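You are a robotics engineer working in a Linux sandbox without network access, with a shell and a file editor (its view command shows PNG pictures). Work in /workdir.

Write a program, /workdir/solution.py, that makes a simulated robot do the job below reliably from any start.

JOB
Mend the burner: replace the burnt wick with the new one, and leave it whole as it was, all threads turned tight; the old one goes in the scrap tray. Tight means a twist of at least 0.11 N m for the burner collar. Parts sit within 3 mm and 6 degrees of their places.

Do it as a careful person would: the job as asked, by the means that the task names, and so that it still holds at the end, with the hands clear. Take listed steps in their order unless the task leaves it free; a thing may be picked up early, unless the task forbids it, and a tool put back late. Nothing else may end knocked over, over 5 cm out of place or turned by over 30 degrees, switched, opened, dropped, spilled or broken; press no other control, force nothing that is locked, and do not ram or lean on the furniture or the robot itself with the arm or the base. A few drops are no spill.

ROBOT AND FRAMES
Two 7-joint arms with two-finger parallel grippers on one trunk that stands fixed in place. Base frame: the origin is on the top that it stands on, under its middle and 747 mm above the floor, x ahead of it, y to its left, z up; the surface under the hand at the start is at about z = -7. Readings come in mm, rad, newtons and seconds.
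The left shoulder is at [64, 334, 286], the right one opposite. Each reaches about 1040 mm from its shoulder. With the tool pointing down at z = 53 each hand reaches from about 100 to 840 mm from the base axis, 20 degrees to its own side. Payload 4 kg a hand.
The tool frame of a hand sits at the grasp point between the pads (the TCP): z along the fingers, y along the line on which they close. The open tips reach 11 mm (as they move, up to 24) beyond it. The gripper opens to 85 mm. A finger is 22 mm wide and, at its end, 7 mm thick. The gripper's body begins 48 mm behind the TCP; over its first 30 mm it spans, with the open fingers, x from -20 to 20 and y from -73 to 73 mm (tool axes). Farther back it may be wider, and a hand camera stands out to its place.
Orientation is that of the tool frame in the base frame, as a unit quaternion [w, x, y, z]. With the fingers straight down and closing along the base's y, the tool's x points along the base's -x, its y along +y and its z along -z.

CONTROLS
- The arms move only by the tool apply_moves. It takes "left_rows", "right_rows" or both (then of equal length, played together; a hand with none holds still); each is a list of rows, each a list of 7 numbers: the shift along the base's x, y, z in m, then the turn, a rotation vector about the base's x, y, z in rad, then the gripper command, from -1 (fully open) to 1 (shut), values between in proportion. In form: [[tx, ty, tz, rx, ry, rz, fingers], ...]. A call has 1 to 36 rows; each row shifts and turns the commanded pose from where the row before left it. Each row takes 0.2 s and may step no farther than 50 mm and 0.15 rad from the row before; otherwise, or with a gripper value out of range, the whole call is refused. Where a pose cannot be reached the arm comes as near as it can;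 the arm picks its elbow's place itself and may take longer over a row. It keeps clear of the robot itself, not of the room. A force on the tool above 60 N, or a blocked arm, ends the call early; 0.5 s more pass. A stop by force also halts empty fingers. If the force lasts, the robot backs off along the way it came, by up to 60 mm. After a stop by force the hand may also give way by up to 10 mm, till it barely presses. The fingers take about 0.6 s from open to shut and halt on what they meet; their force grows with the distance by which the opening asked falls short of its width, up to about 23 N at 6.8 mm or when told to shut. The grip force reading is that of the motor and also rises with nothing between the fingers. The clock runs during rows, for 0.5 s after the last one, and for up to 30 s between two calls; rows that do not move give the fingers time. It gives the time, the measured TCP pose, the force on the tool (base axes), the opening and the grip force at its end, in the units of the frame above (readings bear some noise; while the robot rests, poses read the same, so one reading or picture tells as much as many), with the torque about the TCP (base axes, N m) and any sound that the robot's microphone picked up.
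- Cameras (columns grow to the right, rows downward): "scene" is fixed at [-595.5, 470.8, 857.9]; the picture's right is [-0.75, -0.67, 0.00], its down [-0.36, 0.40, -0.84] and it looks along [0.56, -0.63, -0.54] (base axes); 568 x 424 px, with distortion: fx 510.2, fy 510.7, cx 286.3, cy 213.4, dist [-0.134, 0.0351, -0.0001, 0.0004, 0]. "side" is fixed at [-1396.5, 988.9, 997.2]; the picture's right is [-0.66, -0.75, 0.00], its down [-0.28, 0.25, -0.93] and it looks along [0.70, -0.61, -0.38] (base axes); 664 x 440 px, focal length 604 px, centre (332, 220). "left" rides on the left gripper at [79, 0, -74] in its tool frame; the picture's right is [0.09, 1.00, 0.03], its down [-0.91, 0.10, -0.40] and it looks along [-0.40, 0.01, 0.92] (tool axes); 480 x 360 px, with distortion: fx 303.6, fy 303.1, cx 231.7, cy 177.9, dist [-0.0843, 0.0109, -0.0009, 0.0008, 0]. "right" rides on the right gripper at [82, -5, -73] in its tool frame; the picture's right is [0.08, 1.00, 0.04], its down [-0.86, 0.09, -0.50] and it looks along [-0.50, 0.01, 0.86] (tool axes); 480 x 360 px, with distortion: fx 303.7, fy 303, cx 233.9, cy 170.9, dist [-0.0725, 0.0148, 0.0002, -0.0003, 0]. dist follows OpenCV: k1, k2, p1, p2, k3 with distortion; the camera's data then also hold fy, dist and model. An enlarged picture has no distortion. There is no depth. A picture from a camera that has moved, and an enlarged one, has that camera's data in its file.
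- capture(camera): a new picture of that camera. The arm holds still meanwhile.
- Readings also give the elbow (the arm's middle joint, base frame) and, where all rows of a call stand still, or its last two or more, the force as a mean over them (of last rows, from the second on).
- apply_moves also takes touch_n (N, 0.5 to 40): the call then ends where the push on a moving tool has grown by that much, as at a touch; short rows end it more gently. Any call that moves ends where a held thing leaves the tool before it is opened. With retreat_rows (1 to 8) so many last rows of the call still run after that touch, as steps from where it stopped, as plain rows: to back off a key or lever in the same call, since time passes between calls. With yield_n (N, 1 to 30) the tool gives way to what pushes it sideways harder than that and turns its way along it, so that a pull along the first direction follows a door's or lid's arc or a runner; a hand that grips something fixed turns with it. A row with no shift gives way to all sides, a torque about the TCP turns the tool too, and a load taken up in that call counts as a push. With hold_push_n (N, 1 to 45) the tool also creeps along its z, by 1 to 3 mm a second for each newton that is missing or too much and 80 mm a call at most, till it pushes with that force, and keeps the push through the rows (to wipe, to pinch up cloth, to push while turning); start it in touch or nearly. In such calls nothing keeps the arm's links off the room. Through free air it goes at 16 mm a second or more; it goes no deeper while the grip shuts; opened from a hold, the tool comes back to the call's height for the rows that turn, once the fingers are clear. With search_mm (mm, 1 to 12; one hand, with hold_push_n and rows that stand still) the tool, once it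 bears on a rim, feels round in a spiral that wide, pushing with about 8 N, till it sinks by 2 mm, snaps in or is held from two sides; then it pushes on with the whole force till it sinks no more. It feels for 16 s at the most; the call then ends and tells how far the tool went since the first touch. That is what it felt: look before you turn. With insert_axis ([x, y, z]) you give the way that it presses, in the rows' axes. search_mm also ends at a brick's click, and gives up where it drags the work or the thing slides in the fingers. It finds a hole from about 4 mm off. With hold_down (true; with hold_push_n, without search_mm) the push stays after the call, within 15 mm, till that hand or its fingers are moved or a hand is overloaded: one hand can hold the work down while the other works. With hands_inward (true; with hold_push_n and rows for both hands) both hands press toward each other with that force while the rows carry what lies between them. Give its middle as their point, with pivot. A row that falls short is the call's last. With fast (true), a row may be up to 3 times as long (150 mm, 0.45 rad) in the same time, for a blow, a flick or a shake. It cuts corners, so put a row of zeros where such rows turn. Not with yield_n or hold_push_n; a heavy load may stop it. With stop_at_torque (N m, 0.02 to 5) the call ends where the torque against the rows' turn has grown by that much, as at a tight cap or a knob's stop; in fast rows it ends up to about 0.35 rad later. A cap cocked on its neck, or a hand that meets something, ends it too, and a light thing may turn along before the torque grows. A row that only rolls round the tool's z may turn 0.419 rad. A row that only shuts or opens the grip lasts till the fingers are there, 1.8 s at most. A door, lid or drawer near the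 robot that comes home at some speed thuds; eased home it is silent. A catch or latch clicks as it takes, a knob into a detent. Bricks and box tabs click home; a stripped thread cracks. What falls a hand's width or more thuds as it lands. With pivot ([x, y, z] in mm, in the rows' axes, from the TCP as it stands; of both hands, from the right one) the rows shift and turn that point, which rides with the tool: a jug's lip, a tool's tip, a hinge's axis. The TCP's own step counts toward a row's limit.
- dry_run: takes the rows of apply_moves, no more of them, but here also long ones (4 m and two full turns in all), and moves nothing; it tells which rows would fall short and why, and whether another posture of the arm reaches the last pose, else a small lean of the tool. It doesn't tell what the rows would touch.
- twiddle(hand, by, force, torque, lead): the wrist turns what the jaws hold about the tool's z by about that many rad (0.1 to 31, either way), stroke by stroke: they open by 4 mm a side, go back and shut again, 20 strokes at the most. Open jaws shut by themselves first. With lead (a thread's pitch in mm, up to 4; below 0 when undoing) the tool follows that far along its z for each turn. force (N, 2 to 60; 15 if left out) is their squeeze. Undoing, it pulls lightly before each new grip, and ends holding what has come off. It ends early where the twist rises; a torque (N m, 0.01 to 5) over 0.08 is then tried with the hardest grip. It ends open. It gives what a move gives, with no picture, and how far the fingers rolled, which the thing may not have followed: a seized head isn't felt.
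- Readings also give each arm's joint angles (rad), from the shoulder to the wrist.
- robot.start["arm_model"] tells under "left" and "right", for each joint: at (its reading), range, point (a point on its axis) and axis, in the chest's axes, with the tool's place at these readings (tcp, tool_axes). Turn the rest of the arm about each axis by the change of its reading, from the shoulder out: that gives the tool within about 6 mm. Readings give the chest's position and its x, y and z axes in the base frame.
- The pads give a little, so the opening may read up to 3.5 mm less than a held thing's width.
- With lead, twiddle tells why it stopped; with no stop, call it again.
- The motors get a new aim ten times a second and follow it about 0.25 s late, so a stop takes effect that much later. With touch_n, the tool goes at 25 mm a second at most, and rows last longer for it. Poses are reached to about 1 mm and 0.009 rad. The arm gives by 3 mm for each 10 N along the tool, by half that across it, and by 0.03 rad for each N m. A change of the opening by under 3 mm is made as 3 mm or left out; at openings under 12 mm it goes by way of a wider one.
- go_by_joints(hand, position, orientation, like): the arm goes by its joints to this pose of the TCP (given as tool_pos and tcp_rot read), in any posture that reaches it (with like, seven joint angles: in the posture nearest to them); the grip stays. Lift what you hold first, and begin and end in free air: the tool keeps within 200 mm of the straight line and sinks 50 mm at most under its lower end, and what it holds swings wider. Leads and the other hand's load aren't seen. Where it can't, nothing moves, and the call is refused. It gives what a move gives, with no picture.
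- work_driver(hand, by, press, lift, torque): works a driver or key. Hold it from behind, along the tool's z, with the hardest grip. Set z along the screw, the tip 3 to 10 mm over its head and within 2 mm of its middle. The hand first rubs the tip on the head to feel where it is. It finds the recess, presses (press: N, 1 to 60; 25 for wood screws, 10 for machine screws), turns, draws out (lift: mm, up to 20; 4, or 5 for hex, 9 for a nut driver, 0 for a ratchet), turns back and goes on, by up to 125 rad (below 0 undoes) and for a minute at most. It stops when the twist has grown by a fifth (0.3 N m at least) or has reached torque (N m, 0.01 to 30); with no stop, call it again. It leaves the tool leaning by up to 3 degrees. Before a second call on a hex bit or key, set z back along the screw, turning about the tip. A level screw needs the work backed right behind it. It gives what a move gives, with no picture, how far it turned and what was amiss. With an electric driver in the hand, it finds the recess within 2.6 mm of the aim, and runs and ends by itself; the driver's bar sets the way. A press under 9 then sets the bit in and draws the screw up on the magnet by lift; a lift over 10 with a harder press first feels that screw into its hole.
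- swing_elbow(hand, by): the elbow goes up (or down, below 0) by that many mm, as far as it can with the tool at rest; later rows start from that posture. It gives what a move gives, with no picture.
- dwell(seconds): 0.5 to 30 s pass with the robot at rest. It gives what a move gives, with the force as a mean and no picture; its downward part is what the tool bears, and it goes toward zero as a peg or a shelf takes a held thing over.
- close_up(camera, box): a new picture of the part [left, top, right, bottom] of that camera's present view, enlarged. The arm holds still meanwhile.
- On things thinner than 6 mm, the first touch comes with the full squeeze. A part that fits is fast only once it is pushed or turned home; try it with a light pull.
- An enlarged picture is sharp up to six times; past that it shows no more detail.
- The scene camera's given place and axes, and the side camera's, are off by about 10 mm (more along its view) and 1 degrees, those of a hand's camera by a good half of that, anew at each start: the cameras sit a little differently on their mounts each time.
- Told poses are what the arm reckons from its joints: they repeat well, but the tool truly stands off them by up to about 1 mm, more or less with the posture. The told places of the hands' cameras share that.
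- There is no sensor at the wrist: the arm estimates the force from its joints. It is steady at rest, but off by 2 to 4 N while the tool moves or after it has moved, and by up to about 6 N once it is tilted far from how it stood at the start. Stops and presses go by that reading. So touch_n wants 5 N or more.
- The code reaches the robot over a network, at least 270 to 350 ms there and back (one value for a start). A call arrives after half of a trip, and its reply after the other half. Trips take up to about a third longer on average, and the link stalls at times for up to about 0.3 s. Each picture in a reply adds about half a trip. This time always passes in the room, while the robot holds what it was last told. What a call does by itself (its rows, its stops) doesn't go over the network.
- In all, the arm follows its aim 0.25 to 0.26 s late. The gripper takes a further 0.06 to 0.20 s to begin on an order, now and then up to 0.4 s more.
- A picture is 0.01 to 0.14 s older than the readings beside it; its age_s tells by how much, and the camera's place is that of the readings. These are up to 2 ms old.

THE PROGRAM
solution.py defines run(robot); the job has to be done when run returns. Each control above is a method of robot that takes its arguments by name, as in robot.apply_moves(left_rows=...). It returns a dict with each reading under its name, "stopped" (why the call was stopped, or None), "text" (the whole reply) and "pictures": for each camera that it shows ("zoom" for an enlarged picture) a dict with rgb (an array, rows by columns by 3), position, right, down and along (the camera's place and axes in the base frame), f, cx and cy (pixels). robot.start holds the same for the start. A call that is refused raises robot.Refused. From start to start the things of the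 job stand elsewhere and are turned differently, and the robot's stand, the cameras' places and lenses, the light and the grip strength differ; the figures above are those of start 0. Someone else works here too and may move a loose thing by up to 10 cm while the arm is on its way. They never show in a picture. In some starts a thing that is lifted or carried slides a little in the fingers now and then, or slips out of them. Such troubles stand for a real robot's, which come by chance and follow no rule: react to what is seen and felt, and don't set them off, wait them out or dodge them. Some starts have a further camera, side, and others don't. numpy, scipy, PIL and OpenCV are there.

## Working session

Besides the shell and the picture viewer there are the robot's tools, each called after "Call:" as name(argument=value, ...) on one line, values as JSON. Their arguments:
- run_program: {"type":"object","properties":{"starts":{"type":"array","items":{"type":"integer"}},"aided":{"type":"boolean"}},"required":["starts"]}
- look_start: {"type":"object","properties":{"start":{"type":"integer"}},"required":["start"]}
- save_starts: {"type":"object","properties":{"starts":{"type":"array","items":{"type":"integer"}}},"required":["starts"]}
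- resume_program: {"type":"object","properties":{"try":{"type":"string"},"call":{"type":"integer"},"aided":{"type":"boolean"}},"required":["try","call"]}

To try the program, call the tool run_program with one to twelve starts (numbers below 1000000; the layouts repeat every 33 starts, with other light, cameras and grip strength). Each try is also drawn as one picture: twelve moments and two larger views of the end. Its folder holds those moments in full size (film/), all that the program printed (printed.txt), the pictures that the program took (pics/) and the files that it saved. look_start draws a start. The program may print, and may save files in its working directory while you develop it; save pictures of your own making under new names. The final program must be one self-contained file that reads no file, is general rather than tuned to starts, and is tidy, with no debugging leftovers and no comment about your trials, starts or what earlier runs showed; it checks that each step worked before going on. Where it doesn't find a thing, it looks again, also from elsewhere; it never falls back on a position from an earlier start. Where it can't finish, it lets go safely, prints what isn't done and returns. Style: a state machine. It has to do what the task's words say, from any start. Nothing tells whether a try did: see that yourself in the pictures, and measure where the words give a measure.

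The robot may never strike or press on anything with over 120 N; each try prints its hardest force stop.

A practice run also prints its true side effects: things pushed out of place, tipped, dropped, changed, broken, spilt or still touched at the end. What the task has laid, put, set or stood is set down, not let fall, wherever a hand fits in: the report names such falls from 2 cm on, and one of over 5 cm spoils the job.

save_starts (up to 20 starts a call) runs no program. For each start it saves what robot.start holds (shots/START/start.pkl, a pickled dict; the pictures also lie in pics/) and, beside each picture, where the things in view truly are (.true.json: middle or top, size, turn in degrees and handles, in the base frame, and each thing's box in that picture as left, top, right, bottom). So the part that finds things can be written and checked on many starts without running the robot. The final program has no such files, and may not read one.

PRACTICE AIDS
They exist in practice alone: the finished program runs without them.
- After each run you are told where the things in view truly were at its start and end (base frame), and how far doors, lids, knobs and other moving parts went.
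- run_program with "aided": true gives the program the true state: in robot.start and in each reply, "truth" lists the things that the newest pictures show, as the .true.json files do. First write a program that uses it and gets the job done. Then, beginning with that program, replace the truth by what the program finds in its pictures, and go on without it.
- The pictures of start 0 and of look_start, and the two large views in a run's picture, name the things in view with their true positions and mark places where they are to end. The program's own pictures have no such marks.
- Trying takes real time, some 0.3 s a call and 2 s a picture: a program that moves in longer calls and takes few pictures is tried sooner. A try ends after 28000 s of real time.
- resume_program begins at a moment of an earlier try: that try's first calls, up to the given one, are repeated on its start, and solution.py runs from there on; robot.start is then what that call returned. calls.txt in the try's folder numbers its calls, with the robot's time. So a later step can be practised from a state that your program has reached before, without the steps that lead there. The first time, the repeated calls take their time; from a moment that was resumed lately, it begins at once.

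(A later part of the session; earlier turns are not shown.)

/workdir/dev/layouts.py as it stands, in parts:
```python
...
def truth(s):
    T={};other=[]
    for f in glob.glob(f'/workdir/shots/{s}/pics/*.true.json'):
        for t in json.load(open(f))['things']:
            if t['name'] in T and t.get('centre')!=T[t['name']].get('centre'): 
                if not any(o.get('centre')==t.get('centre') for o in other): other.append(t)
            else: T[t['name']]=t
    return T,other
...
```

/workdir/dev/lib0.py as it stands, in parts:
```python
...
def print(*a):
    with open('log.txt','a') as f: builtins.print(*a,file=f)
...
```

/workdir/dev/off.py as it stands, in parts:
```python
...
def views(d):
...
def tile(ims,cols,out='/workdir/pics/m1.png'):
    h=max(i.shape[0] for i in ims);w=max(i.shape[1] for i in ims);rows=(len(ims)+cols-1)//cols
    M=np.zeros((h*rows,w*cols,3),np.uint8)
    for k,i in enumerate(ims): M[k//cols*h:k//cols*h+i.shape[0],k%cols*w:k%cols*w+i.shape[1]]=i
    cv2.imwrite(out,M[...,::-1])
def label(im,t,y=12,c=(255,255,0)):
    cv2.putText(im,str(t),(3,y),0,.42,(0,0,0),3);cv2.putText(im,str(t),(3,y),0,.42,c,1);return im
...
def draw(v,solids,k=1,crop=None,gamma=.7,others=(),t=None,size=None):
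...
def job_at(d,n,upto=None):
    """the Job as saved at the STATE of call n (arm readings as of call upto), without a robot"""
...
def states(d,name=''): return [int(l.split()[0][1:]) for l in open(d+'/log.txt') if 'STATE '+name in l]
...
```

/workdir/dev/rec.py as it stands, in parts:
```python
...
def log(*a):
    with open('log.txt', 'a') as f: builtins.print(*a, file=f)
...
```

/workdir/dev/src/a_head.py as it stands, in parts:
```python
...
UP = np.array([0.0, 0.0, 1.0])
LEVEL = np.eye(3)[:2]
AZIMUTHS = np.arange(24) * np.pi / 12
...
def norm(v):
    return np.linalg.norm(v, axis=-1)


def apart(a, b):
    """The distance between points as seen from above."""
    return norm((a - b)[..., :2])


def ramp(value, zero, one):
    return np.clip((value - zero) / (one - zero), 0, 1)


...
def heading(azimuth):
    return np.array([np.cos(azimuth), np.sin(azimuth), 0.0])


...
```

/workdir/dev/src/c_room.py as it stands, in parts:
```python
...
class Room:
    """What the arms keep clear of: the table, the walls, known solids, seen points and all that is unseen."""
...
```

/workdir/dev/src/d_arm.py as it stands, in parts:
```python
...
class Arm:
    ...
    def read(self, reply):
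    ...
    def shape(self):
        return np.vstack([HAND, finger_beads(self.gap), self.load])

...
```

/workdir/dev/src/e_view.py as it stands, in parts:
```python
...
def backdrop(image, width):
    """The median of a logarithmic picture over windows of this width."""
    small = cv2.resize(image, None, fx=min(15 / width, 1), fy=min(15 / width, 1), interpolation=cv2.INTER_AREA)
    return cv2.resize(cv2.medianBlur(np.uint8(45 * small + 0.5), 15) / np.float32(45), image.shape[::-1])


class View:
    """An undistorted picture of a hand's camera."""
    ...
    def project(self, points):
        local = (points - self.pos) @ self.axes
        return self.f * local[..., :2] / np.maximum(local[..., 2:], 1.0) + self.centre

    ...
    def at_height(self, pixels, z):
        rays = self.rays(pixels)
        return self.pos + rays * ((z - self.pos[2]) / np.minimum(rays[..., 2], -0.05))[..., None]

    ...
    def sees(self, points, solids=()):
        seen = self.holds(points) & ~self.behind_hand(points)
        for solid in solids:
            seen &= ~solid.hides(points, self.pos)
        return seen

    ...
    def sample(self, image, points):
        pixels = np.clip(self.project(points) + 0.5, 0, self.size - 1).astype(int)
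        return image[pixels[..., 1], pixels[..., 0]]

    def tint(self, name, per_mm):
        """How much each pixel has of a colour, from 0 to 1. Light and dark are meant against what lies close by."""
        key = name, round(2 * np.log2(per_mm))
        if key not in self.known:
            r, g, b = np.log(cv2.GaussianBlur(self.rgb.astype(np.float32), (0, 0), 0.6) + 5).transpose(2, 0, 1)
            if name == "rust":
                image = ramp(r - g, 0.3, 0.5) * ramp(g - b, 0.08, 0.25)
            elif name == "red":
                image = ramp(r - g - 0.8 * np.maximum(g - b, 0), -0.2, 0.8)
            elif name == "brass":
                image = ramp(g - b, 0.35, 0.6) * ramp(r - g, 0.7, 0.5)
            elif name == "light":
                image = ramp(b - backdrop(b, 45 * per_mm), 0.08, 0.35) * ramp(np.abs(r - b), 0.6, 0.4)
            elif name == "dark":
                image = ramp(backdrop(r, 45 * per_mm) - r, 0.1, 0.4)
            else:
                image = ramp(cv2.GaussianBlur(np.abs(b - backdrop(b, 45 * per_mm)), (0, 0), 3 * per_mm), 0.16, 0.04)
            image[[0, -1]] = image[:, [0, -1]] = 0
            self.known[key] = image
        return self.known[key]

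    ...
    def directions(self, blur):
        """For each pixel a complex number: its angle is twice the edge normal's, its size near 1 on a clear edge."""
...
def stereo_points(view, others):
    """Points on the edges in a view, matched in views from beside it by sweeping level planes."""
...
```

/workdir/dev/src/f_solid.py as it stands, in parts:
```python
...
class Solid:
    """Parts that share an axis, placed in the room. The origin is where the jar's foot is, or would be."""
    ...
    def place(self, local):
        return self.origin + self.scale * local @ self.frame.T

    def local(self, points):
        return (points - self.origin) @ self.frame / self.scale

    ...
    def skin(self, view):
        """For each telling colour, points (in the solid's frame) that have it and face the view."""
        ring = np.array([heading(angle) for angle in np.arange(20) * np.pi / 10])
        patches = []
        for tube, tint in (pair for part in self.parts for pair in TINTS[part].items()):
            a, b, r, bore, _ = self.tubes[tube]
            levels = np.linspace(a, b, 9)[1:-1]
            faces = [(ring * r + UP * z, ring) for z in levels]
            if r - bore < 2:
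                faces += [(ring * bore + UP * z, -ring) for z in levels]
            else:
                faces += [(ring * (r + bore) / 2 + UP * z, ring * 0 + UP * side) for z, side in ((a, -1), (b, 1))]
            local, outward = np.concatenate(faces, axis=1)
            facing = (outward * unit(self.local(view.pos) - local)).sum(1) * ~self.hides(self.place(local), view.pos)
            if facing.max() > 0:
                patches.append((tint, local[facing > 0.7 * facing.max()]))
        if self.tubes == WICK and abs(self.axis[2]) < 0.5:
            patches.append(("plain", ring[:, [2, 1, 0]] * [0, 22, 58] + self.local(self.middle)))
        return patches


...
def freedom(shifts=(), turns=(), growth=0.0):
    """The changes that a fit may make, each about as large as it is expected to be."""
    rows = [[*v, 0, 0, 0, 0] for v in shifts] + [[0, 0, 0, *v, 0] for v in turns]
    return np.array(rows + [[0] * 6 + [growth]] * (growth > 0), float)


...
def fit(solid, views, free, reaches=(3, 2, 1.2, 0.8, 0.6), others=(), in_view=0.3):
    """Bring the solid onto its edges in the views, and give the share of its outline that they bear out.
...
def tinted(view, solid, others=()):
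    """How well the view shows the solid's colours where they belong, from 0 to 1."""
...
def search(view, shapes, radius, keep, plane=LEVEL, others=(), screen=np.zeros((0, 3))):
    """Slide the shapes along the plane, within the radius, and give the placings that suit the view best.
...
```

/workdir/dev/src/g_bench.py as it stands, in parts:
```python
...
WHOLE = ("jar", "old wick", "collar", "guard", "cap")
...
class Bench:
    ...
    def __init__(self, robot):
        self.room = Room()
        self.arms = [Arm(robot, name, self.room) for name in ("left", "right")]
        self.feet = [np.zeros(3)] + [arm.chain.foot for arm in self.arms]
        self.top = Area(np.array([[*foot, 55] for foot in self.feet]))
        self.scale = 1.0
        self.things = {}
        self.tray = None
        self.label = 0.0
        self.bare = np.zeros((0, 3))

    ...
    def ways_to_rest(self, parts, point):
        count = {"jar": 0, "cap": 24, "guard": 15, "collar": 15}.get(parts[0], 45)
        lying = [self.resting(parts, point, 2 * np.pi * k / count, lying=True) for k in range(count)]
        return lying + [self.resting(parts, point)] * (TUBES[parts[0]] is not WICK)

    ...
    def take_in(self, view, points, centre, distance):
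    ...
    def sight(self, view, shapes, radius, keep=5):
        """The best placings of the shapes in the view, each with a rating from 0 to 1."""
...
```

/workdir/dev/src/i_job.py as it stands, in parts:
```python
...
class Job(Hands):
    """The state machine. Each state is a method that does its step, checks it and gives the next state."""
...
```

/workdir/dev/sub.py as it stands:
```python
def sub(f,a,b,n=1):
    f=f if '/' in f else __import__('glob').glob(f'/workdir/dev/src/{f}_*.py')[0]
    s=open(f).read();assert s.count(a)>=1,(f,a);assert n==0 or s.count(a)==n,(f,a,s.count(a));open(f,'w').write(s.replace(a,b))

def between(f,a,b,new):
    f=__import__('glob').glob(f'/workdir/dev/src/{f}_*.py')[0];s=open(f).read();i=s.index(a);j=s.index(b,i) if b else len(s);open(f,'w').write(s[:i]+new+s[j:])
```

```bash
cd /workdir && python - <<'EOF'
import pickle
C=pickle.load(open('runs/037_start64/record.pkl','rb'))
s=C[0][2]
for k in s:
    if k.startswith(('left','right')): print(k,s[k])
for n in (1,2,8,9,10):
  if n<len(C): print(C[n][0],C[n][1],C[n][2]['text'][:600] if isinstance(C[n][2],dict) else C[n][2])
EOF
head -70 runs/037_start44/log.txt | cut -c1-130
```

```text
left_tool_pos [535.1, -94.1, 265.7]
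left_tcp_rot [0.0, 0.0, 1.0, 0.001]
left_contact_force [-0.1, 0.1, 0.0]
left_ft_torque [-0.01, -0.05, 0.0]
left_finger_gap 85.1
left_gripper_force 0.2
left_joint angles [0.731, 0.876, 0.019, 0.63, -0.014, 1.637, 2.421]
left_elbow [303.9, 117.9, 554.9]
right_tool_pos [404.4, -526.8, 354.7]
right_tcp_rot [0.001, 0.001, 1.0, 0.0]
right_contact_force [0.0, 0.0, -0.2]
right_ft_torque [0.0, -0.01, 0.01]
right_finger_gap 85.1
right_gripper_force 0.1
right_joint angles [-0.147, 0.204, 0.476, 1.492, -0.094, 1.464, -2.519]
right_elbow [146.0, -349.1, 697.1]
apply_moves {'left_rows': [[0.0, 0.0, 0.024860000000000004, 0.0, 0.0, 0.0, -1.0], [0.0, 0.0, 0.024860000000000004, 0.0, 0.0, 0.0, -1.0], [0.0, 0.0, 0.024860000000000004, 0.0, 0.0, 0.0, -1.0], [0.0, 0.0, 0.024860000000000004, 0.0, 0.0, 0.0, -1.0], [0.0, 0.0, 0.024860000000000004, 0.0, 0.0, 0.0, -1.0]]} time: 1.6
left_tool_pos: [535.5, -93.6, 342.1]
left_tcp_rot: [0.0, 0.0, 1.0, 0.0]
left_contact_force: [1.2, -0.8, -0.8]
left_ft_torque: [0.05, 0.14, 0.07]
left_finger_gap: 85.1
left_gripper_force: 0.1
left_joint angles: [0.726, 1.012, 0.019, 0.084, -0.017, 2.044, 2.417]
left_elbow: [329.9, 97.0, 507.9]
left hand out of reach, approached as far as the arm can: row 4 (row 4: joint 6 at its end (1 is at the shoulder); short by 23.0 mm and 0.0 rad)
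right_tool_pos: [404.4, -526.7, 354.8]
right_tcp_rot: [0.002, 0.001, 1.0, 0.0]
right_contact_force: [-0.3, 0.1, -0.4]
right_ft_torque: [-0.03, -0.06, 0
apply_moves {'left_rows': [[0.0, 0.0, 0.02394999999999999, 0.0, 0.0, 0.0, -1.0], [0.0, 0.0, 0.02394999999999999, 0.0, 0.0, 0.0, -1.0]]} time: 2.7
left_tool_pos: [535.2, -93.6, 343.9]
left_tcp_rot: [0.0, 0.0, 1.0, 0.0]
left_contact_force: [0.1, -0.7, -0.2]
left_ft_torque: [0.14, -0.08, 0.0]
left_finger_gap: 85.1
left_gripper_force: 0.1
left_joint angles: [0.726, 1.025, 0.019, 0.052, -0.019, 2.065, 2.417]
left_elbow: [332.1, 94.9, 504.1]
left hand out of reach, approached as far as the arm can: row 1 (row 1: joint 4, 6 at its end (1 is at the shoulder); short by 23.0 mm and 0.0 rad)
right_tool_pos: [404.5, -526.8, 354.7]
right_tcp_rot: [0.001, 0.001, 1.0, 0.0]
right_contact_force: [-0.3, 0.0, -0.4]
right_ft_torque: [-0.02, -0.07
go_by_joints {'hand': 'left', 'position': [437.57600374430285, -269.24394761294377, 497.2457534740917], 'orientation': [0.07606052776695683, -0.1217173142111306, 0.9540927006199077, -0.26288174177917367], 'like': [0.925418573660905, 0.7184980264956539, -0.1876105996622603, 0.3366884174138665, 0.055067914336902, 1.542497240977709, 1.868988311556889]} time: 10.5
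left_tool_pos: [437.6, -269.8, 496.6]
left_tcp_rot: [0.076, -0.122, 0.954, -0.261]
left_contact_force: [2.8, 0.9, 1.6]
left_ft_torque: [-0.15, 0.22, -0.29]
left_finger_gap: 85.1
left_gripper_force: 0.1
left_joint angles: [0.929, 0.724, -0.18, 0.325, 0.051, 1.55, 1.869]
left_elbow: [230.9, 109.9, 602.0]
right_tool_pos: [404.4, -526.8, 354.7]
right_tcp_rot: [0.001, 0.001, 1.0, 0.0]
right_contact_force: [-0.3, 0.0, -0.5]
right_ft_torque: [-0.01, -0.07, 0.0]
right_finger_gap: 85.1
right_gripper_force: 0.0
right_joint angles: [-0.148, 0.204, 0.476, 1.492, -0.094, 1.464, -2.519]
right_elb
go_by_joints {'hand': 'left', 'position': [362.11052235982066, -167.6826420481941, 927.4603453748339], 'orientation': [0.03422038111077921, 0.40392858016053745, -0.6067156522931526, 0.6837885527768213], 'like': [0.9627092868304525, 0.19424901324782695, -0.09380529983113015, 0.4683442087069333, 0.027533957168451, 0.9712486204888544, 0.9344941557784445]} time: 14.3
left_tool_pos: [361.9, -167.9, 927.3]
left_tcp_rot: [0.034, 0.405, -0.608, 0.682]
left_contact_force: [2.0, 0.0, -0.4]
left_ft_torque: [0.05, -0.31, -0.24]
left_finger_gap: 85.1
left_gripper_force: 0.0
left_joint angles: [0.958, 0.202, -0.108, 0.452, 0.038, 0.986, 0.932]
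left_elbow: [111.9, 265.1, 698.0]
right_tool_pos: [404.5, -526.7, 354.7]
right_tcp_rot: [0.001, 0.001, 1.0, 0.0]
right_contact_force: [-0.4, 0.1, -0.4]
right_ft_torque: [-0.03, -0.07, 0.01]
right_finger_gap: 85.1
right_gripper_force: 0.0
right_joint angles: [-0.147, 0.204, 0.476, 1.492, -0.094, 1.464, -2.519]
right_
go_by_joints {'hand': 'left', 'position': [134.5228711789812, 211.50713556350397, 1229.322098174224], 'orientation': [0.4528569125593278, 0.2885443062151635, -0.15772260820648215, 0.8287257561814934], 'like': [1.0, -0.33, 0.0, 0.6, 0.0, 0.4, 0.0]} time: 18.0
left_tool_pos: [134.7, 211.4, 1229.2]
left_tcp_rot: [0.453, 0.29, -0.158, 0.828]
left_contact_force: [-0.9, -1.8, -1.0]
left_ft_torque: [-0.29, -0.02, 0.18]
left_finger_gap: 85.1
left_gripper_force: 0.1
left_joint angles: [0.99, -0.328, 0.003, 0.593, -0.019, 0.408, 0.009]
left_elbow: [-10.0, 446.1, 683.8]
right_tool_pos: [404.5, -526.7, 354.7]
right_tcp_rot: [0.001, 0.001, 1.0, 0.0]
right_contact_force: [-0.3, 0.1, -0.4]
right_ft_torque: [-0.03, -0.07, 0.01]
right_finger_gap: 85.1
right_gripper_force: 0.0
right_joint angles: [-0.147, 0.204, 0.476, 1.492, -0.094, 1.464, -2.519]
right
#0 STATE make_room left t 0.0 cpu 1
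#5 STATE look_round left t 0.9 cpu 1
#14  see jar 5 [351. 170.  60.] 0.18 err [137.4 547.8  11.7] tilt 0/0 d1
#15  see new wick 1 [401. 449.   9.] 0.29 err [ 56.2 725.3   4.2] tilt 82/82 d2
#16  see new wick 1 [407. 422.   9.] 0.28 err [ 61.8 698.2   4.2] tilt 82/82 d3
#17  see new wick 1 [526. 486.   9.] 0.18 err [181.1 761.9   4.2] tilt 82/82 d4
#18  see new wick 1 [370. 589.   9.] 0.27 err [ 24.6 864.9   4.2] tilt 82/82 d5
#26  see jar 5 [ 464. -299.   60.] 0.21 err [250.5  78.6  10. ] tilt 0/0 d6
#27  see jar 5 [ 448. -175.   60.] 0.14 err [234.4 203.2   7.7] tilt 0/0 d7
#28  see new wick 1 [ 416. -158.    9.] 0.20 err [ 70.6 118.4   4.2] tilt 82/82 d8
#29  see new wick 1 [ 442. -319.    9.] 0.28 err [ 97.1 -43.4   4.2] tilt 82/82 d9
#30  see new wick 1 [-29. -29.   9.] 0.21 err [-373.8  247.5    4.2] tilt 82/82 d10
#31  see new wick 1 [175. 233.   9.] 0.15 err [-169.9  509.4    4.2] tilt 82/82 d11
#39  see jar 5 [ 209. -379.   60.] 0.82 err [-4.9 -1.2  8.6] tilt 0/0 d12
#40  see new wick 1 [ 446. -295.    9.] 0.22 err [100.8 -19.    4.2] tilt 82/82 d13
#41  see new wick 1 [ 429. -152.    9.] 0.20 err [ 84.3 123.7   4.2] tilt 82/82 d14
#42  see new wick 1 [ 440. -188.    9.] 0.20 err [94.8 88.3  4.2] tilt 82/82 d15
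#50  see new wick 1 [ 450. -302.    9.] 0.20 err [104.7 -26.5   4.2] tilt 82/82 d16
#51  see new wick 1 [ 468. -379.    9.] 0.17 err [ 122.6 -103.4    4.2] tilt 82/82 d17
#52  see new wick 1 [ 492. -392.    9.] 0.19 err [ 147.4 -116.1    4.2] tilt 82/82 d18
#62  see new wick 1 [ 38. 684.   9.] 0.20 err [-306.7  960.     4.2] tilt 82/82 d19
#63  see new wick 1 [ 53. 627.   9.] 0.19 err [-291.6  903.4    4.2] tilt 82/82 d20
#64  see new wick 1 [415. 443.   9.] 0.26 err [ 70.1 718.8   4.2] tilt 82/82 d21
#65  see new wick 1 [120. 267.   9.] 0.18 err [-224.8  542.7    4.2] tilt 82/82 d22
#76  see new wick 1 [405. 401.   9.] 0.30 err [ 59.7 677.2   4.2] tilt 82/82 d23
#77  see new wick 1 [-33.  13.   9.] 0.20 err [-378.2  288.6    4.2] tilt 82/82 d24
#78  see new wick 1 [102. 265.   9.] 0.19 err [-243.5  540.8    4.2] tilt 82/82 d25
#79  see new wick 1 [144. 102.   9.] 0.18 err [-200.9  378.4    4.2] tilt 82/82 d26
#87  see new wick 1 [ 414. -164.    9.] 0.31 err [ 68.8 112.2   4.2] tilt 82/82 d27
#88  see new wick 1 [148. 103.   9.] 0.23 err [-196.9  378.7    4.2] tilt 82/82 d28
#89  see new wick 1 [-101.   57.    9.] 0.31 err [-445.9  332.5    4.2] tilt 82/82 d29
#97  see new wick 1 [-118. -211.    9.] 0.02 err [-462.5   65.4    4.2] tilt 82/82 d30
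#131  see new wick 1 [325. 175.   9.] 0.21 err [-19.9 451.    4.2] tilt 82/82 d31
#132  see new wick 1 [167. 109.   9.] 0.21 err [-178.1  384.5    4.2] tilt 82/82 d32
#140  see new wick 1 [409. 427.   9.] 0.13 err [ 63.9 703.1   4.2] tilt 82/82 d33
#141  see new wick 1 [347. 223.   9.] 0.19 err [  2.4 498.5   4.2] tilt 82/82 d34
#142  see new wick 1 [ 418. -145.    9.] 0.14 err [ 73.5 130.9   4.2] tilt 82/82 d35
#143  see new wick 1 [311. 206.   9.] 0.12 err [-34.5 482.    4.2] tilt 82/82 d36
#152  see new wick 1 [-341. -239.    9.] 0.00 err [-685.9   36.9    4.2] tilt 82/82 d37
#163  see new wick 1 [ 460. -282.    9.] 0.17 err [114.6  -5.8   4.2] tilt 82/82 d38
#164  see new wick 1 [ 431. -187.    9.] 0.23 err [86.5 88.7  4.2] tilt 82/82 d39
#165  see new wick 1 [ 423. -138.    9.] 0.18 err [ 77.6 137.8   4.2] tilt 82/82 d40
#174  see new wick 1 [116. 676.   9.] 0.20 err [-228.8  951.8    4.2] tilt 82/82 d41
#175  see new wick 1 [ 26. 692.   9.] 0.20 err [-319.3  968.3    4.2] tilt 82/82 d42
#176  see new wick 1 [107. 715.   9.] 0.17 err [-237.6  990.5    4.2] tilt 82/82 d43
#177  see new wick 1 [ 42. 653.   9.] 0.15 err [-302.9  929.2    4.2] tilt 82/82 d44
#187  see new wick 1 [-111.   17.    9.] 0.21 err [-455.8  292.5    4.2] tilt 82/82 d45
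#188  see new wick 1 [ 10. -32.   9.] 0.22 err [-335.1  243.9    4.2] tilt 82/82 d46
#189  see new wick 1 [-53.  -6.   9.] 0.24 err [-397.8  269.9    4.2] tilt 82/82 d47
#199  see new wick 1 [32. 14.  9.] 0.21 err [-312.9  289.6    4.2] tilt 82/82 d48
#199  SETBACK look_round the burner, the new wick and the tray were not all found
#210  see jar 5 [ 205. -382.   60.] 0.58 err [-8.7 -3.8  9.7] tilt 0/0 d49
#210 STATE look_round right t 475.0 cpu 219
#220  see new wick 1 [ 410. -146.    9.] 0.18 err [ 65.2 129.5   4.2] tilt 82/82 d50
#221  see new wick 1 [331. 206.   9.] 0.16 err [-14.3 482.    4.2] tilt 82/82 d51
#222  see new wick 1 [-134. -172.    9.] 0.07 err [-479.2  103.8    4.2] tilt 82/82 d52
#230  see new wick 1 [ 409. -147.    9.] 0.24 err [ 64.1 129.2   4.2] tilt 82/82 d53
#231  see new wick 1 [ 436. -285.    9.] 0.22 err [91.  -9.2  4.2] tilt 82/82 d54
#240  see new wick 1 [ -38. -587.    9.] 0.10 err [-383.3 -310.6    4.2] tilt 82/82 d55
#249  see new wick 1 [ 465. -350.    9.] 0.18 err [119.6 -74.5   4.2] tilt 82/82 d56
#250  see new wick 1 [ 458. -321.    9.] 0.17 err [112.6 -44.6   4.2] tilt 82/82 d57
#251  see new wick 1 [ 150. -154.    9.] 0.13 err [-195.1  121.7    4.2] tilt 82/82 d58
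#252  see new wick 1 [ 448. -287.    9.] 0.17 err [103.  -10.9   4.2] tilt 82/82 d59
#262  see new wick 1 [124. 683.   9.] 0.19 err [-221.   958.7    4.2] tilt 82/82 d60
#263  see new wick 1 [402. 447.   9.] 0.27 err [ 57.5 722.7   4.2] tilt 82/82 d61
#264  see new wick 1 [ 39. 660.   9.] 0.19 err [-305.6  935.6    4.2] tilt 82/82 d62
#265  see new wick 1 [133. 656.   9.] 0.13 err [-212.3  932.3    4.2] tilt 82/82 d63
#273  see new wick 1 [401. 395.   9.] 0.13 err [ 56.1 671.    4.2] tilt 82/82 d64
#274  see new wick 1 [-44. -40.   9.] 0.15 err [-388.9  236.1    4.2] tilt 82/82 d65
#275  see new wick 1 [127. 273.   9.] 0.16 err [-218.   548.9    4.2] tilt 82/82 d66
```

```bash
cd /workdir && cat > dev/o1.py <<'EOF'
exec(open('/workdir/dev/off.py').read())
d='runs/037_start44'
V=[v for v in views(d) if not v.zoomed and v.n<60]
ims=[]
for v in V[1::3][:4]:
    im=v.rgb.copy();p=v.project(np.array([345,-276,5.]));cv2.circle(im,tuple(p.astype(int).tolist()),32,(0,255,0),1);ims.append(label(im,v.n))
tile(ims,2)
EOF
python dev/o1.py; grep -n "see new wick" runs/037_start44/log.txt | awk '{for(i=1;i<=NF;i++) if($i ~ /^0\.[4-9][0-9]$/) {print; break}}' | head -5 | cut -c1-120
```

```text
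199:#904  see new wick 1 [ 352. -270.    9.] 0.62 err [7.  5.6 4.2] tilt 82/82 d189
218:#969  see new wick 1 [ 345. -276.    5.] 0.59 err [-0.1 -0.3 -0.1] tilt 82/82 d206
219:#977  see new wick 1 [ 345. -276.    5.] 0.56 err [ 0.1 -0.1 -0.1] tilt 82/82 d207
289:#1190  see new wick 1 [ 345. -276.    5.] 0.65 err [-0.  -0.4 -0.1] tilt 82/82 d239
```

View /workdir/pics/m1.png

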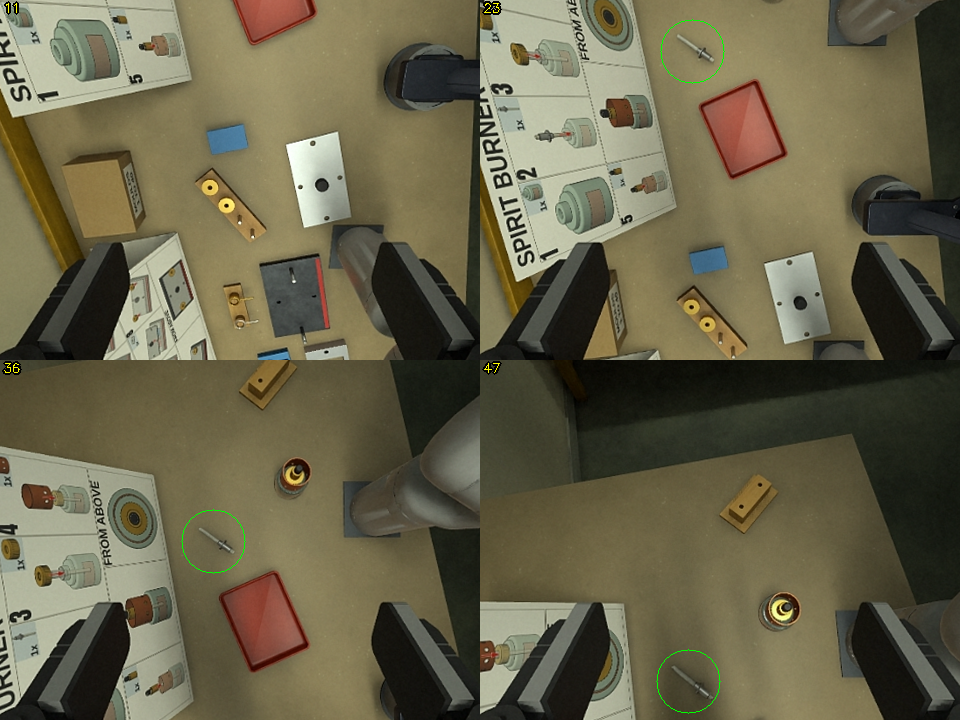

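```bash
cd /workdir && cat > dev/o1.py <<'EOF'
exec(open('/workdir/dev/off.py').read())
d='runs/037_start44'
print(states(d)[:6])
job=job_at(d,states(d)[2]);W=np.array([345,-276,5.])
P=job.room.points
V={v.n:v for v in views(d) if not v.zoomed and v.n<60}
for n in (23,36,47):
    v=V[n];sh=job.ways_to_rest(('new wick',),np.array([290,-300,0.]))
    T=P[P[:,2]>60];dd=norm(v.project(T)-v.project(W))*norm(v.pos-W)/v.f
    print(n,'near screen',T[np.argsort(dd)[:3]].round(),np.sort(dd)[:3])
    S=stereo_points(v,[V[n-2],V[n+2]]);print('  own pts',S[norm(v.project(S)-v.project(W))<25][::6,2].round())
    for s in search(v,sh,650,5): print('   ',s.middle.round(),'%.2f'%tinted(v,s))
EOF
python dev/o1.py
```

```text
[0, 5, 210, 407, 600, 796]
23 near screen [[ 450. -243.   60.]
 [ 452. -240.   61.]
 [ 453. -239.   62.]] [132.83 136.16 137.58]
  own pts [15. 17. 16. 14. 13. 11. 10. 11. 12. 10.  8.  7. 13. 14. 13. 13. 14. 18. 16. 19. 12. 20. 19. 21. 21. 20. 21. 20. 22. 21. 21. 20. 19. 22. 20. 17. 21. 16. 23. 21. 13. 23. 27. 22.]
    [ 421. -191.    9.] 0.67
    [ 445. -324.    9.] 0.73
    [706.  37.   9.] 0.37
    [178. 232.   9.] 0.56
    [719. -23.   9.] 0.45
36 near screen [[ 450. -243.   60.]
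 [ 452. -240.   61.]
 [ 458. -267.   61.]] [126.92 130.46 131.67]
  own pts [ 3. 12. 11.  8.  8.  6. 10.  6. 14. 12. 12. 12. 12. 18. 15. 16. 18. 17. 19. 17. 16. 16. 16. 16. 20. 16. 17. 20. 14. 21. 17. 21. 22. 22.]
    [ 445. -320.    9.] 0.66
    [ 451. -360.    9.] 0.68
    [ 417. -179.    9.] 0.70
    [ -75. -314.    9.] 0.48
    [ 500. -153.    9.] 0.64
47 near screen [[ 459. -277.   61.]
 [ 458. -267.   61.]
 [ 462. -289.   61.]] [146.53 147.84 148.19]
  own pts [10. 11. 12. 11. 12. 15. 16. 17. 15. 16. 19. 17. 16. 19. 14. 15. 17. 17. 16. 14. 15. 13. 20. 15. 21. 17. 17. 16. 14. 14. 17. 19. 19. 19. 20. 24. 20. 19. 18.]
    [ 503. -389.    9.] 0.78
    [ 443. -305.    9.] 0.68
    [  27. -358.    9.] 0.65
    [ 464. -355.    9.] 0.59
    [ 435. -387.    9.] 0.33
```

```bash
cd /workdir && cat dev/o_wide.py; cat > dev/o1.py <<'EOF'
exec(open('/workdir/dev/off.py').read())
d='runs/037_start44'
job=job_at(d,states(d)[2]);W=np.array([345,-276,5.])
V={v.n:v for v in views(d) if not v.zoomed and v.n<60};ims=[]
for n in (23,36,47):
    v=V[n];c=v.project(W).astype(int);pm=v.f/norm(v.pos-W)
    cut=lambda im:cv2.resize(im[max(c[1]-36,0):c[1]+36,c[0]-36:c[0]+36],None,fx=3,fy=3,interpolation=cv2.INTER_NEAREST)
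    ims+=[cut(v.rgb)]+[cut(np.uint8(255*np.dstack([t]*3))) for t in (v.tint('light',pm),v.tint('plain',pm),np.abs(v.directions(0.96)))]
    for sc in (1,.94):
      job.scale=sc
      s=search(v,job.ways_to_rest(('new wick',),W),51,1)[0];print(n,sc,s.middle.round(),'%.2f'%tinted(v,s),[(t,'%.2f'%v.sample(v.tint(t,pm),s.place(l)).mean()) for t,l in s.skin(v)],'%.2f'%fit(s,[v],freedom(10*LEVEL,[.2*UP],.06))[1])
tile(ims,4)
EOF
python dev/o1.py; grep " cal " runs/037_start44/log.txt
```

```text
"""o_wide.py kinds [bad]: benchmark of the wide search"""
exec(open('/workdir/dev/off.py').read())
import multiprocessing as mp,types
cases=[c for c in pickle.load(open('dev/cases2.pkl','rb')) if c['name'].split()[0] in sys.argv[1:]]
if 'bad' in sys.argv: bad=pickle.load(open('dev/bad.pkl','rb'));cases=[c for c in cases if (c['d'],c['n'],c['name']) in bad]
def setup(c):
    job=Job.__new__(Job);job.room=Room();job.room.table=c['table'];job.scale=c['scale'];job.room.points=c['points'];job.tray=Tray(*c['tray']);job.things={'jar':Solid(*c['jar'])};job.arms=[types.SimpleNamespace(calibrated=True)]
    v=View.__new__(View);vars(v).update(c['view']);v.known={};return job,v
def work(c):
    cv2.setNumThreads(1);job,v=setup(c)
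    place=v.at_height(v.centre-[0,.15*v.f],job.room.table);T=np.array(c['t']['centre'])
    F=job.sight(v,job.ways_to_rest([c['name']],place),norm(v.pos-place))
    e=[apart(s.middle,T) for r,s in F];k=next((k for k in range(len(e)) if e[k]<12),-1)
    return (c['d'],c['n'],c['name'],k,round(F[k][0],2) if k>=0 else 0,round(max([F[j][0] for j in range(len(e)) if e[j]>=12]+[0]),2),round(min(e+[999])),round(norm(v.pos-T)),
           draw(v,[Solid(['cap'],T,.001)]+[s for r,s in F],crop=110,size=200,t='%s %d'%(c['d'][-2:],c['n'])) if k!=0 else None)
if __name__=='__main__':
  with mp.Pool(2) as p: R=p.map(work,cases,1)
  print(len(R),collections.Counter(r[3] for r in R),'true',np.percentile([r[4] for r in R if r[3]>=0],[0,10,50]),'false',np.percentile([r[5] for r in R],[50,90,100]))
  B=[r for r in R if r[3]!=0]
  if 'bad' not in sys.argv: pickle.dump([r[:3] for r in B],open('dev/bad.pkl','wb'))
  print(*['%s#%d k%d %.2f/%.2f e%d d%d;'%(r[0][-2:],r[1],*r[3:8]) for r in B[:24]])
  if B: tile([r[8] for r in B[:24]],8)
23 1 [ 342. -282.    9.] 0.43 [('light', '0.49'), ('light', '0.32'), ('light', '0.39'), ('plain', '1.00')] 0.53
23 0.94 [ 342. -282.    9.] 0.49 [('light', '0.58'), ('light', '0.36'), ('light', '0.54'), ('plain', '1.00')] 0.56
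36 1 [ 342. -279.    9.] 0.46 [('light', '0.46'), ('light', '0.42'), ('light', '0.37'), ('plain', '1.00')] 0.50
36 0.94 [ 342. -279.    9.] 0.53 [('light', '0.57'), ('light', '0.44'), ('light', '0.50'), ('plain', '1.00')] 0.56
47 1 [ 334. -273.    9.] 0.58 [('light', '0.52'), ('light', '0.46'), ('light', '0.86'), ('plain', '0.98')] 0.20
47 0.94 [ 340. -276.    9.] 0.54 [('light', '0.83'), ('light', '0.58'), ('light', '0.38'), ('plain', '0.98')] 0.34
#934  cal [-6.52  0.06  7.64 -3.03  1.47  1.78] S 0.901 rms 0.15 err [ 0.1 -0.  -0.9] tilt 0/0
```

View /workdir/pics/m1.png

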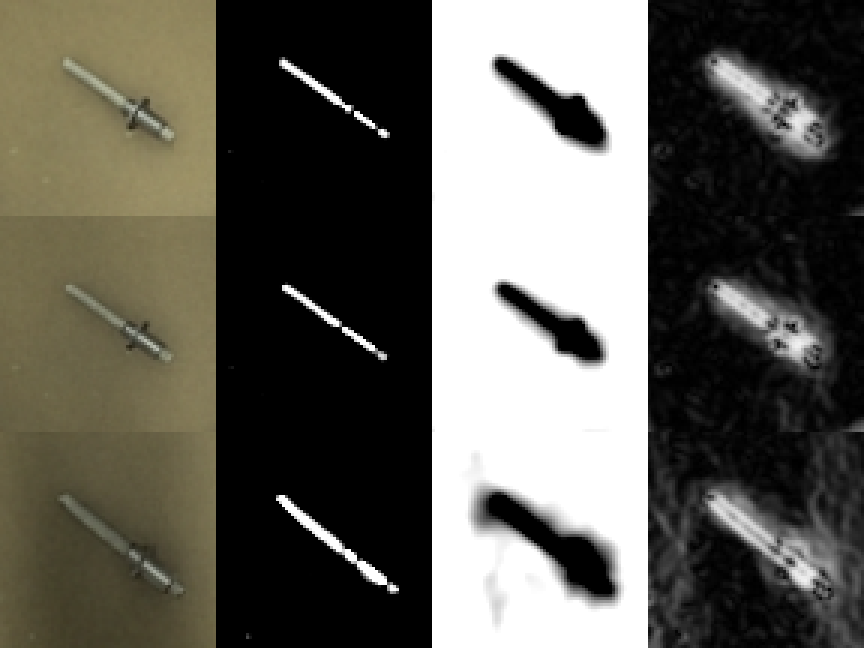

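```bash
cd /workdir && grep -h " cal " runs/03[2-7]_*/log.txt | sed 's/.* S //' | cut -c1-5 | sort -n | awk '{a[NR]=$1} END{print a[1],a[int(NR*.1)],a[int(NR/2)],a[int(NR*.9)],a[NR]}'
cat > dev/mk3.py <<'EOF'
"""cases3.pkl: uncalibrated survey views that show the new wick or the burner"""
exec(open('/workdir/dev/off.py').read())
import multiprocessing as mp
def work(d):
    cv2.setNumThreads(1);out=[]
    S=states(d)
    if len(S)<3: return out
    V=[v for v in views(d) if not v.zoomed and v.n<min(S[2],70)];P=np.zeros((0,3));job=job_at(d,S[1])
    T={}
    for c in pickle.load(open(d+'/record.pkl','rb'))[:70][::-1]:
        if isinstance(c[2],dict): T.update({t['name']:t for t in c[2].get('truth') or []})
    for a,v,b in zip(V,V[1:],V[2:]):
        if not(v.n-a.n==2 and b.n-v.n==2): continue
        place=v.at_height(v.centre-[0,.15*v.f],0)
        job.arms.sort(key=lambda m:m.name!=v.hand)
        for m in job.arms: m.read(v.state)
        job.take_in(v,stereo_points(v,[a,b]),place,600)
        for name,parts in(('new wick',('new wick',)),('burner jar',WHOLE)):
            if name not in T: continue
            c=np.array(v.truth.get(name,T[name])['centre'],float)
            if v.sees(c+40*np.array([heading(x) for x in AZIMUTHS])).all():
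                out.append(dict(d=d,n=v.n,parts=parts,c=c,points=job.room.points,place=place,view={k:x for k,x in vars(v).items() if k not in('known','truth','state')}))
    return out
if __name__=='__main__':
    D={d.split('start')[1]:d for d in sorted(glob.glob('runs/03[2-7]_start*'))}
    with mp.Pool(2) as p: R=sum(p.map(work,list(D.values()),1),[])
    pickle.dump(R,open('dev/cases3.pkl','wb'));print(len(D),collections.Counter(c['parts'][0] for c in R))
EOF
time OMP_NUM_THREADS=1 python dev/mk3.py
```

```text
0.895 0.901 0.950 1.004 1.048
45 Counter({'jar': 74, 'new wick': 70})
real	1m38.232s
user	3m2.244s
sys	0m4.419s
```

```bash
cd /workdir && cat > dev/o_survey.py <<'EOF'
"""o_survey.py jar|new scale keep: benchmark of the survey's search"""
exec(open('/workdir/dev/off.py').read())
import multiprocessing as mp,types
cases=[c for c in pickle.load(open('dev/cases3.pkl','rb')) if c['parts'][0].split()[0]==sys.argv[1]]
def work(c):
    cv2.setNumThreads(1);t=time.process_time()
    job=Job.__new__(Job);job.room=Room();job.scale=float(sys.argv[2]);job.room.points=c['points'];job.tray=None;job.things={};job.arms=[types.SimpleNamespace(calibrated=False)]
    v=View.__new__(View);vars(v).update(c['view']);v.known={};T=c['c']
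    global search
    s0=search;got=[]
    def search(*a,**k): got.extend(s0(*a,**k));return got
    F=job.sight(v,job.ways_to_rest(c['parts'],c['place']),650,*map(int,sys.argv[3:]));search=s0
    e=[apart(s.middle,T) for r,s in F];k=next((k for k in range(len(e)) if e[k]<25),-1);k0=next((k for k,s in enumerate(got) if apart(s.middle,T)<25),-1)
    return (c['d'],c['n'],k0,k,F[k][0] if k>=0 else 0,max([F[j][0] for j in range(len(e)) if e[j]>=25]+[0]),time.process_time()-t,
           draw(v,[Solid(['cap'],T,.001)]+[s for r,s in F[:3]],crop=160,size=200,t='%s %d'%(c['d'][-2:],c['n'])) if k!=0 or k0>2 else None)
if __name__=='__main__':
  with mp.Pool(2) as p: R=p.map(work,cases,1)
  print(len(R),'search',sorted(collections.Counter(r[2] for r in R).items()),'rated',sorted(collections.Counter(r[3] for r in R).items()),'true',np.percentile([r[4] for r in R if r[3]>=0],[0,10,50]),'false',np.percentile([r[5] for r in R],[50,90,100]),'t %.1f'%np.mean([r[6] for r in R]))
  B=[r for r in R if r[7] is not None]
  print(*['%s#%d k%d/%d %.2f/%.2f;'%(r[0][-2:],*r[1:6]) for r in B[:24]])
  if B: tile([r[7] for r in B[:24]],6)
EOF
export OMP_NUM_THREADS=1; time python dev/o_survey.py new 1.0 16; python dev/o_survey.py new 0.94 16
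```

```text
70 search [(-1, 4), (0, 31), (1, 11), (2, 7), (3, 8), (4, 1), (6, 2), (7, 1), (9, 2), (11, 1), (12, 1), (15, 1)] rated [(-1, 4), (0, 41), (1, 7), (2, 8), (3, 1), (4, 6), (5, 1), (6, 2)] true [0.11 0.21 0.29] false [0.27 0.31 0.35] t 7.0
19#22 k0/3 0.29/0.34; 19#31 k1/2 0.25/0.28; 11#22 k-1/-1 0.00/0.31; 11#35 k3/4 0.19/0.23; 12#19 k2/5 0.17/0.27; 12#27 k0/1 0.22/0.24; 21#12 k11/0 0.30/0.23; 21#20 k0/2 0.24/0.26; t9#36 k2/2 0.23/0.28; 15#30 k3/0 0.41/0.31; 18#25 k0/4 0.26/0.28; 26#19 k2/2 0.24/0.28; 26#28 k2/2 0.23/0.24; t4#41 k3/0 0.42/0.30; t1#20 k-1/-1 0.00/0.26; t1#30 k9/0 0.28/0.26; 10#21 k0/2 0.24/0.26; 10#29 k0/1 0.28/0.30; 13#19 k7/0 0.36/0.33; 13#27 k1/4 0.25/0.32; 14#33 k0/2 0.22/0.30; 22#20 k-1/-1 0.00/0.29; 22#32 k9/6 0.11/0.31; 24#23 k3/1 0.27/0.27;
70 search [(0, 38), (1, 8), (2, 6), (3, 5), (4, 1), (5, 3), (6, 2), (8, 1), (9, 2), (10, 1), (12, 1), (15, 2)] rated [(0, 54), (1, 4), (2, 6), (3, 2), (5, 2), (6, 1), (7, 1)] true [0.15 0.24 0.31] false [0.27 0.33 0.36] t 6.8
19#22 k0/1 0.31/0.36; 20#27 k0/2 0.27/0.29; 11#22 k9/0 0.34/0.29; 11#35 k3/0 0.28/0.24; 12#19 k2/5 0.18/0.29; 21#12 k9/0 0.35/0.22; 21#20 k0/1 0.24/0.26; 18#25 k0/3 0.26/0.29; 26#19 k1/2 0.23/0.28; 31#33 k0/1 0.29/0.31; t4#41 k3/0 0.42/0.31; t6#39 k0/2 0.26/0.30; t1#20 k15/0 0.36/0.26; t1#30 k6/0 0.26/0.25; 10#21 k0/2 0.26/0.26; 13#19 k5/0 0.34/0.33; 14#33 k0/1 0.29/0.32; 22#20 k12/7 0.16/0.28; 22#32 k6/3 0.17/0.31; t8#19 k3/0 0.25/0.24; 44#23 k10/0 0.42/0.34; 44#36 k8/0 0.45/0.32; 44#47 k4/2 0.19/0.30; 45#23 k1/6 0.17/0.27;
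real	4m11.476s
user	8m6.957s
sys	0m1.102s
```

```bash
cd /workdir && cat > dev/o2.py <<'EOF'
exec(open('/workdir/dev/off.py').read())
import multiprocessing as mp,types
cases=[c for c in pickle.load(open('dev/cases3.pkl','rb')) if c['parts'][0]=='new wick']
def work(c):
    cv2.setNumThreads(1)
    job=Job.__new__(Job);job.room=Room();job.scale=.95;job.room.points=c['points'];job.tray=None;job.things={};job.arms=[types.SimpleNamespace(calibrated=False)]
    v=View.__new__(View);vars(v).update(c['view']);v.known={}
    return [(r,(s.parts,s.origin,s.scale,s.frame),apart(s.middle,c['c'])<25) for r,s in job.sight(v,job.ways_to_rest(c['parts'],c['place']),650,16)]
if __name__=='__main__':
  with mp.Pool(2) as p: R=p.map(work,cases,1)
  pickle.dump(R,open('dev/cands3.pkl','wb'))
  ims=[]
  for c,F in list(zip(cases,R))[::3]:
    v=View.__new__(View);vars(v).update(c['view']);v.known={}
    for r,s,ok in [f for f in F if f[2]][:1]+[f for f in F if not f[2]][:2]:
        s=Solid(*s);im=draw(v,[Solid(['cap'],s.middle,.001)],crop=75,size=110,t='%s %.2f'%('T' if ok else 'f',r))
        ims.append(im)
  tile(ims,9)
EOF
OMP_NUM_THREADS=1 python dev/o2.py
```

```text
(no output)
```

View /workdir/pics/m1.png

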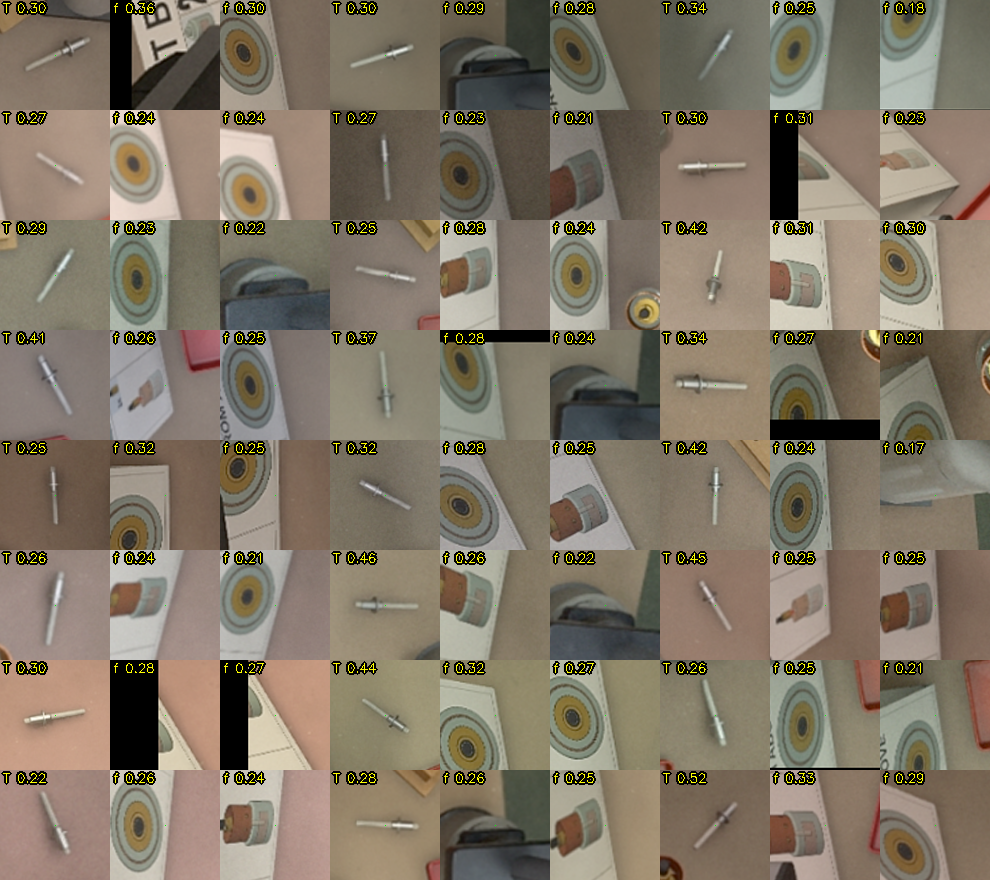

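```bash
cd /workdir && cat > dev/o1.py <<'EOF'
exec(open('/workdir/dev/off.py').read())
cases=[c for c in pickle.load(open('dev/cases3.pkl','rb')) if c['parts'][0]=='new wick'];R=pickle.load(open('dev/cands3.pkl','rb'))
X=[]
for c,F in zip(cases,R):
    v=View.__new__(View);vars(v).update(c['view']);v.known={}
    L=np.log(cv2.GaussianBlur(v.rgb.astype(np.float32),(0,0),0.6)+5)
    for r,s,ok in F:
        s=Solid(*s);pm=v.f/norm(s.middle-v.pos);ring=s.place(s.skin(v)[-1][1]);row=[ok,r,v.sample(v.tint('plain',pm),ring).mean()]
        for w,lo,hi in ((10,.05,.15),(10,.08,.2),(14,.08,.2),(14,.12,.24)):
            im=ramp(ndimage.morphological_gradient(cv2.GaussianBlur(L[...,1],(0,0),1.5*pm),int(w*pm)|1),hi,lo);im[[0,-1]]=im[:,[0,-1]]=0
            row.append(v.sample(im,ring).mean())
        X.append(row)
X=np.array(X,float);T=X[:,0]>0
for k in range(1,X.shape[1]): print('true',np.percentile(X[T,k],[0,5,20,50]),'false',np.percentile(X[~T,k],[10,50,90,99,100]))
EOF
python dev/o1.py
```

```text
true [0.17 0.19 0.26 0.3 ] false [0.   0.13 0.25 0.32 0.36]
true [0.85 0.9  0.97 0.99] false [0.43 0.67 0.87 0.96 1.  ]
true [0.3  0.59 0.71 0.82] false [0.26 0.48 0.72 0.83 0.87]
true [0.57 0.73 0.84 0.94] false [0.36 0.58 0.8  0.87 0.9 ]
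true [0.32 0.56 0.65 0.76] false [0.21 0.44 0.69 0.8  0.86]
true [0.52 0.68 0.74 0.87] false [0.28 0.52 0.75 0.84 0.88]
```

```bash
cd /workdir && cat > dev/o1.py <<'EOF'
exec(open('/workdir/dev/off.py').read())
cases=[c for c in pickle.load(open('dev/cases3.pkl','rb')) if c['parts'][0]=='new wick'];R=pickle.load(open('dev/cands3.pkl','rb'))
X=[]
E=np.array([[0,y,z] for y in(-5,0,5) for z in(-60,60)]);S=np.array([[0,y,z] for y in(-24,24) for z in(-40,-20,0,20,40)])
for c,F in zip(cases,R):
    v=View.__new__(View);vars(v).update(c['view']);v.known={}
    L=np.log(cv2.GaussianBlur(v.rgb.astype(np.float32),(0,0),0.6)+5)
    for r,s,ok in F:
        s=Solid(*s);pm=v.f/norm(s.middle-v.pos);row=[ok,r]
        for w,lo,hi in ((8,.06,.15),(8,.08,.2),(12,.1,.2)):
            im=ramp(ndimage.morphological_gradient(cv2.GaussianBlur(L[...,1],(0,0),1.5*pm),int(w*pm)|1),hi,lo);im[[0,-1]]=im[:,[0,-1]]=0
            e,sd=(v.sample(im,s.place(P+s.local(s.middle))).mean() for P in(E,S));row+=[e,sd,(e+sd)/2]
        X.append(row)
X=np.array(X,float);T=X[:,0]>0
for k in range(1,X.shape[1]): print('true',np.percentile(X[T,k],[0,5,20,50]),'false',np.percentile(X[~T,k],[10,50,90,99,100]))
EOF
python dev/o1.py
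```

```text
true [0.17 0.19 0.26 0.3 ] false [0.   0.13 0.25 0.32 0.36]
true [0.5  0.64 0.96 1.  ] false [0.15 0.5  0.83 1.   1.  ]
true [0.79 0.82 0.93 0.98] false [0.37 0.69 0.9  1.   1.  ]
true [0.66 0.8  0.94 0.99] false [0.34 0.57 0.79 0.95 1.  ]
true [0.55 0.77 1.   1.  ] false [0.2  0.5  0.88 1.   1.  ]
true [0.84 0.9  0.98 1.  ] false [0.44 0.75 0.95 1.   1.  ]
true [0.72 0.85 0.98 1.  ] false [0.41 0.63 0.83 0.95 1.  ]
true [0.5  0.61 0.9  1.  ] false [0.03 0.5  0.75 1.   1.  ]
true [0.79 0.82 0.9  0.99] false [0.3  0.62 0.9  1.   1.  ]
true [0.66 0.75 0.9  0.99] false [0.3  0.52 0.75 0.91 0.95]
```

```bash
cd /workdir/dev && python - <<'EOF'
from sub import *
sub('e','''                image = ramp(cv2.GaussianBlur(np.abs(b - backdrop(b, 45 * per_mm)), (0, 0), 3 * per_mm), 0.16, 0.04)
''','''                smooth = cv2.GaussianBlur(g, (0, 0), 1.5 * per_mm)
                image = ramp(ndimage.morphological_gradient(smooth, int(8 * per_mm) | 1), 0.2, 0.08)
''')
sub('f','''            patches.append(("plain", ring[:, [2, 1, 0]] * [0, 22, 58] + self.local(self.middle)))
''','''            for across, along in (((-5, 0, 5), (-5, 115)), ((-24, 24), (15, 35, 55, 75, 95))):
                patches.append(("plain", np.array(list(itertools.product([0.0], across, along)))))
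''')
sub('g','self.scale = 1.0','self.scale = 0.96')
EOF
cd ..; export OMP_NUM_THREADS=1; python dev/o_survey.py new 0.96 10
```

```text
70 search [(0, 52), (1, 7), (2, 4), (3, 2), (4, 3), (5, 1), (7, 1)] rated [(0, 57), (1, 2), (2, 4), (3, 4), (4, 2), (5, 1)] true [0.16 0.2  0.3 ] false [0.24 0.28 0.33] t 8.1
11#22 k4/0 0.33/0.21; 12#19 k0/4 0.18/0.22; 21#12 k4/0 0.33/0.18; 21#20 k0/2 0.25/0.27; t9#36 k0/2 0.20/0.26; 18#25 k0/1 0.26/0.27; 26#19 k0/2 0.22/0.26; 31#33 k0/1 0.30/0.33; t1#20 k3/0 0.37/0.27; t1#30 k3/0 0.27/0.25; 22#20 k5/5 0.17/0.23; 22#32 k1/3 0.17/0.26; 27#12 k2/3 0.18/0.25; 44#23 k7/0 0.42/0.32; 44#47 k0/2 0.18/0.19; 45#23 k0/4 0.16/0.25; 48#37 k1/3 0.18/0.28; 51#22 k4/0 0.23/0.23; 59#31 k1/3 0.23/0.26;
```

```bash
cd /workdir; export OMP_NUM_THREADS=1; timeout 570 python dev/o_wide.py old new
```

```text
(no output)
```

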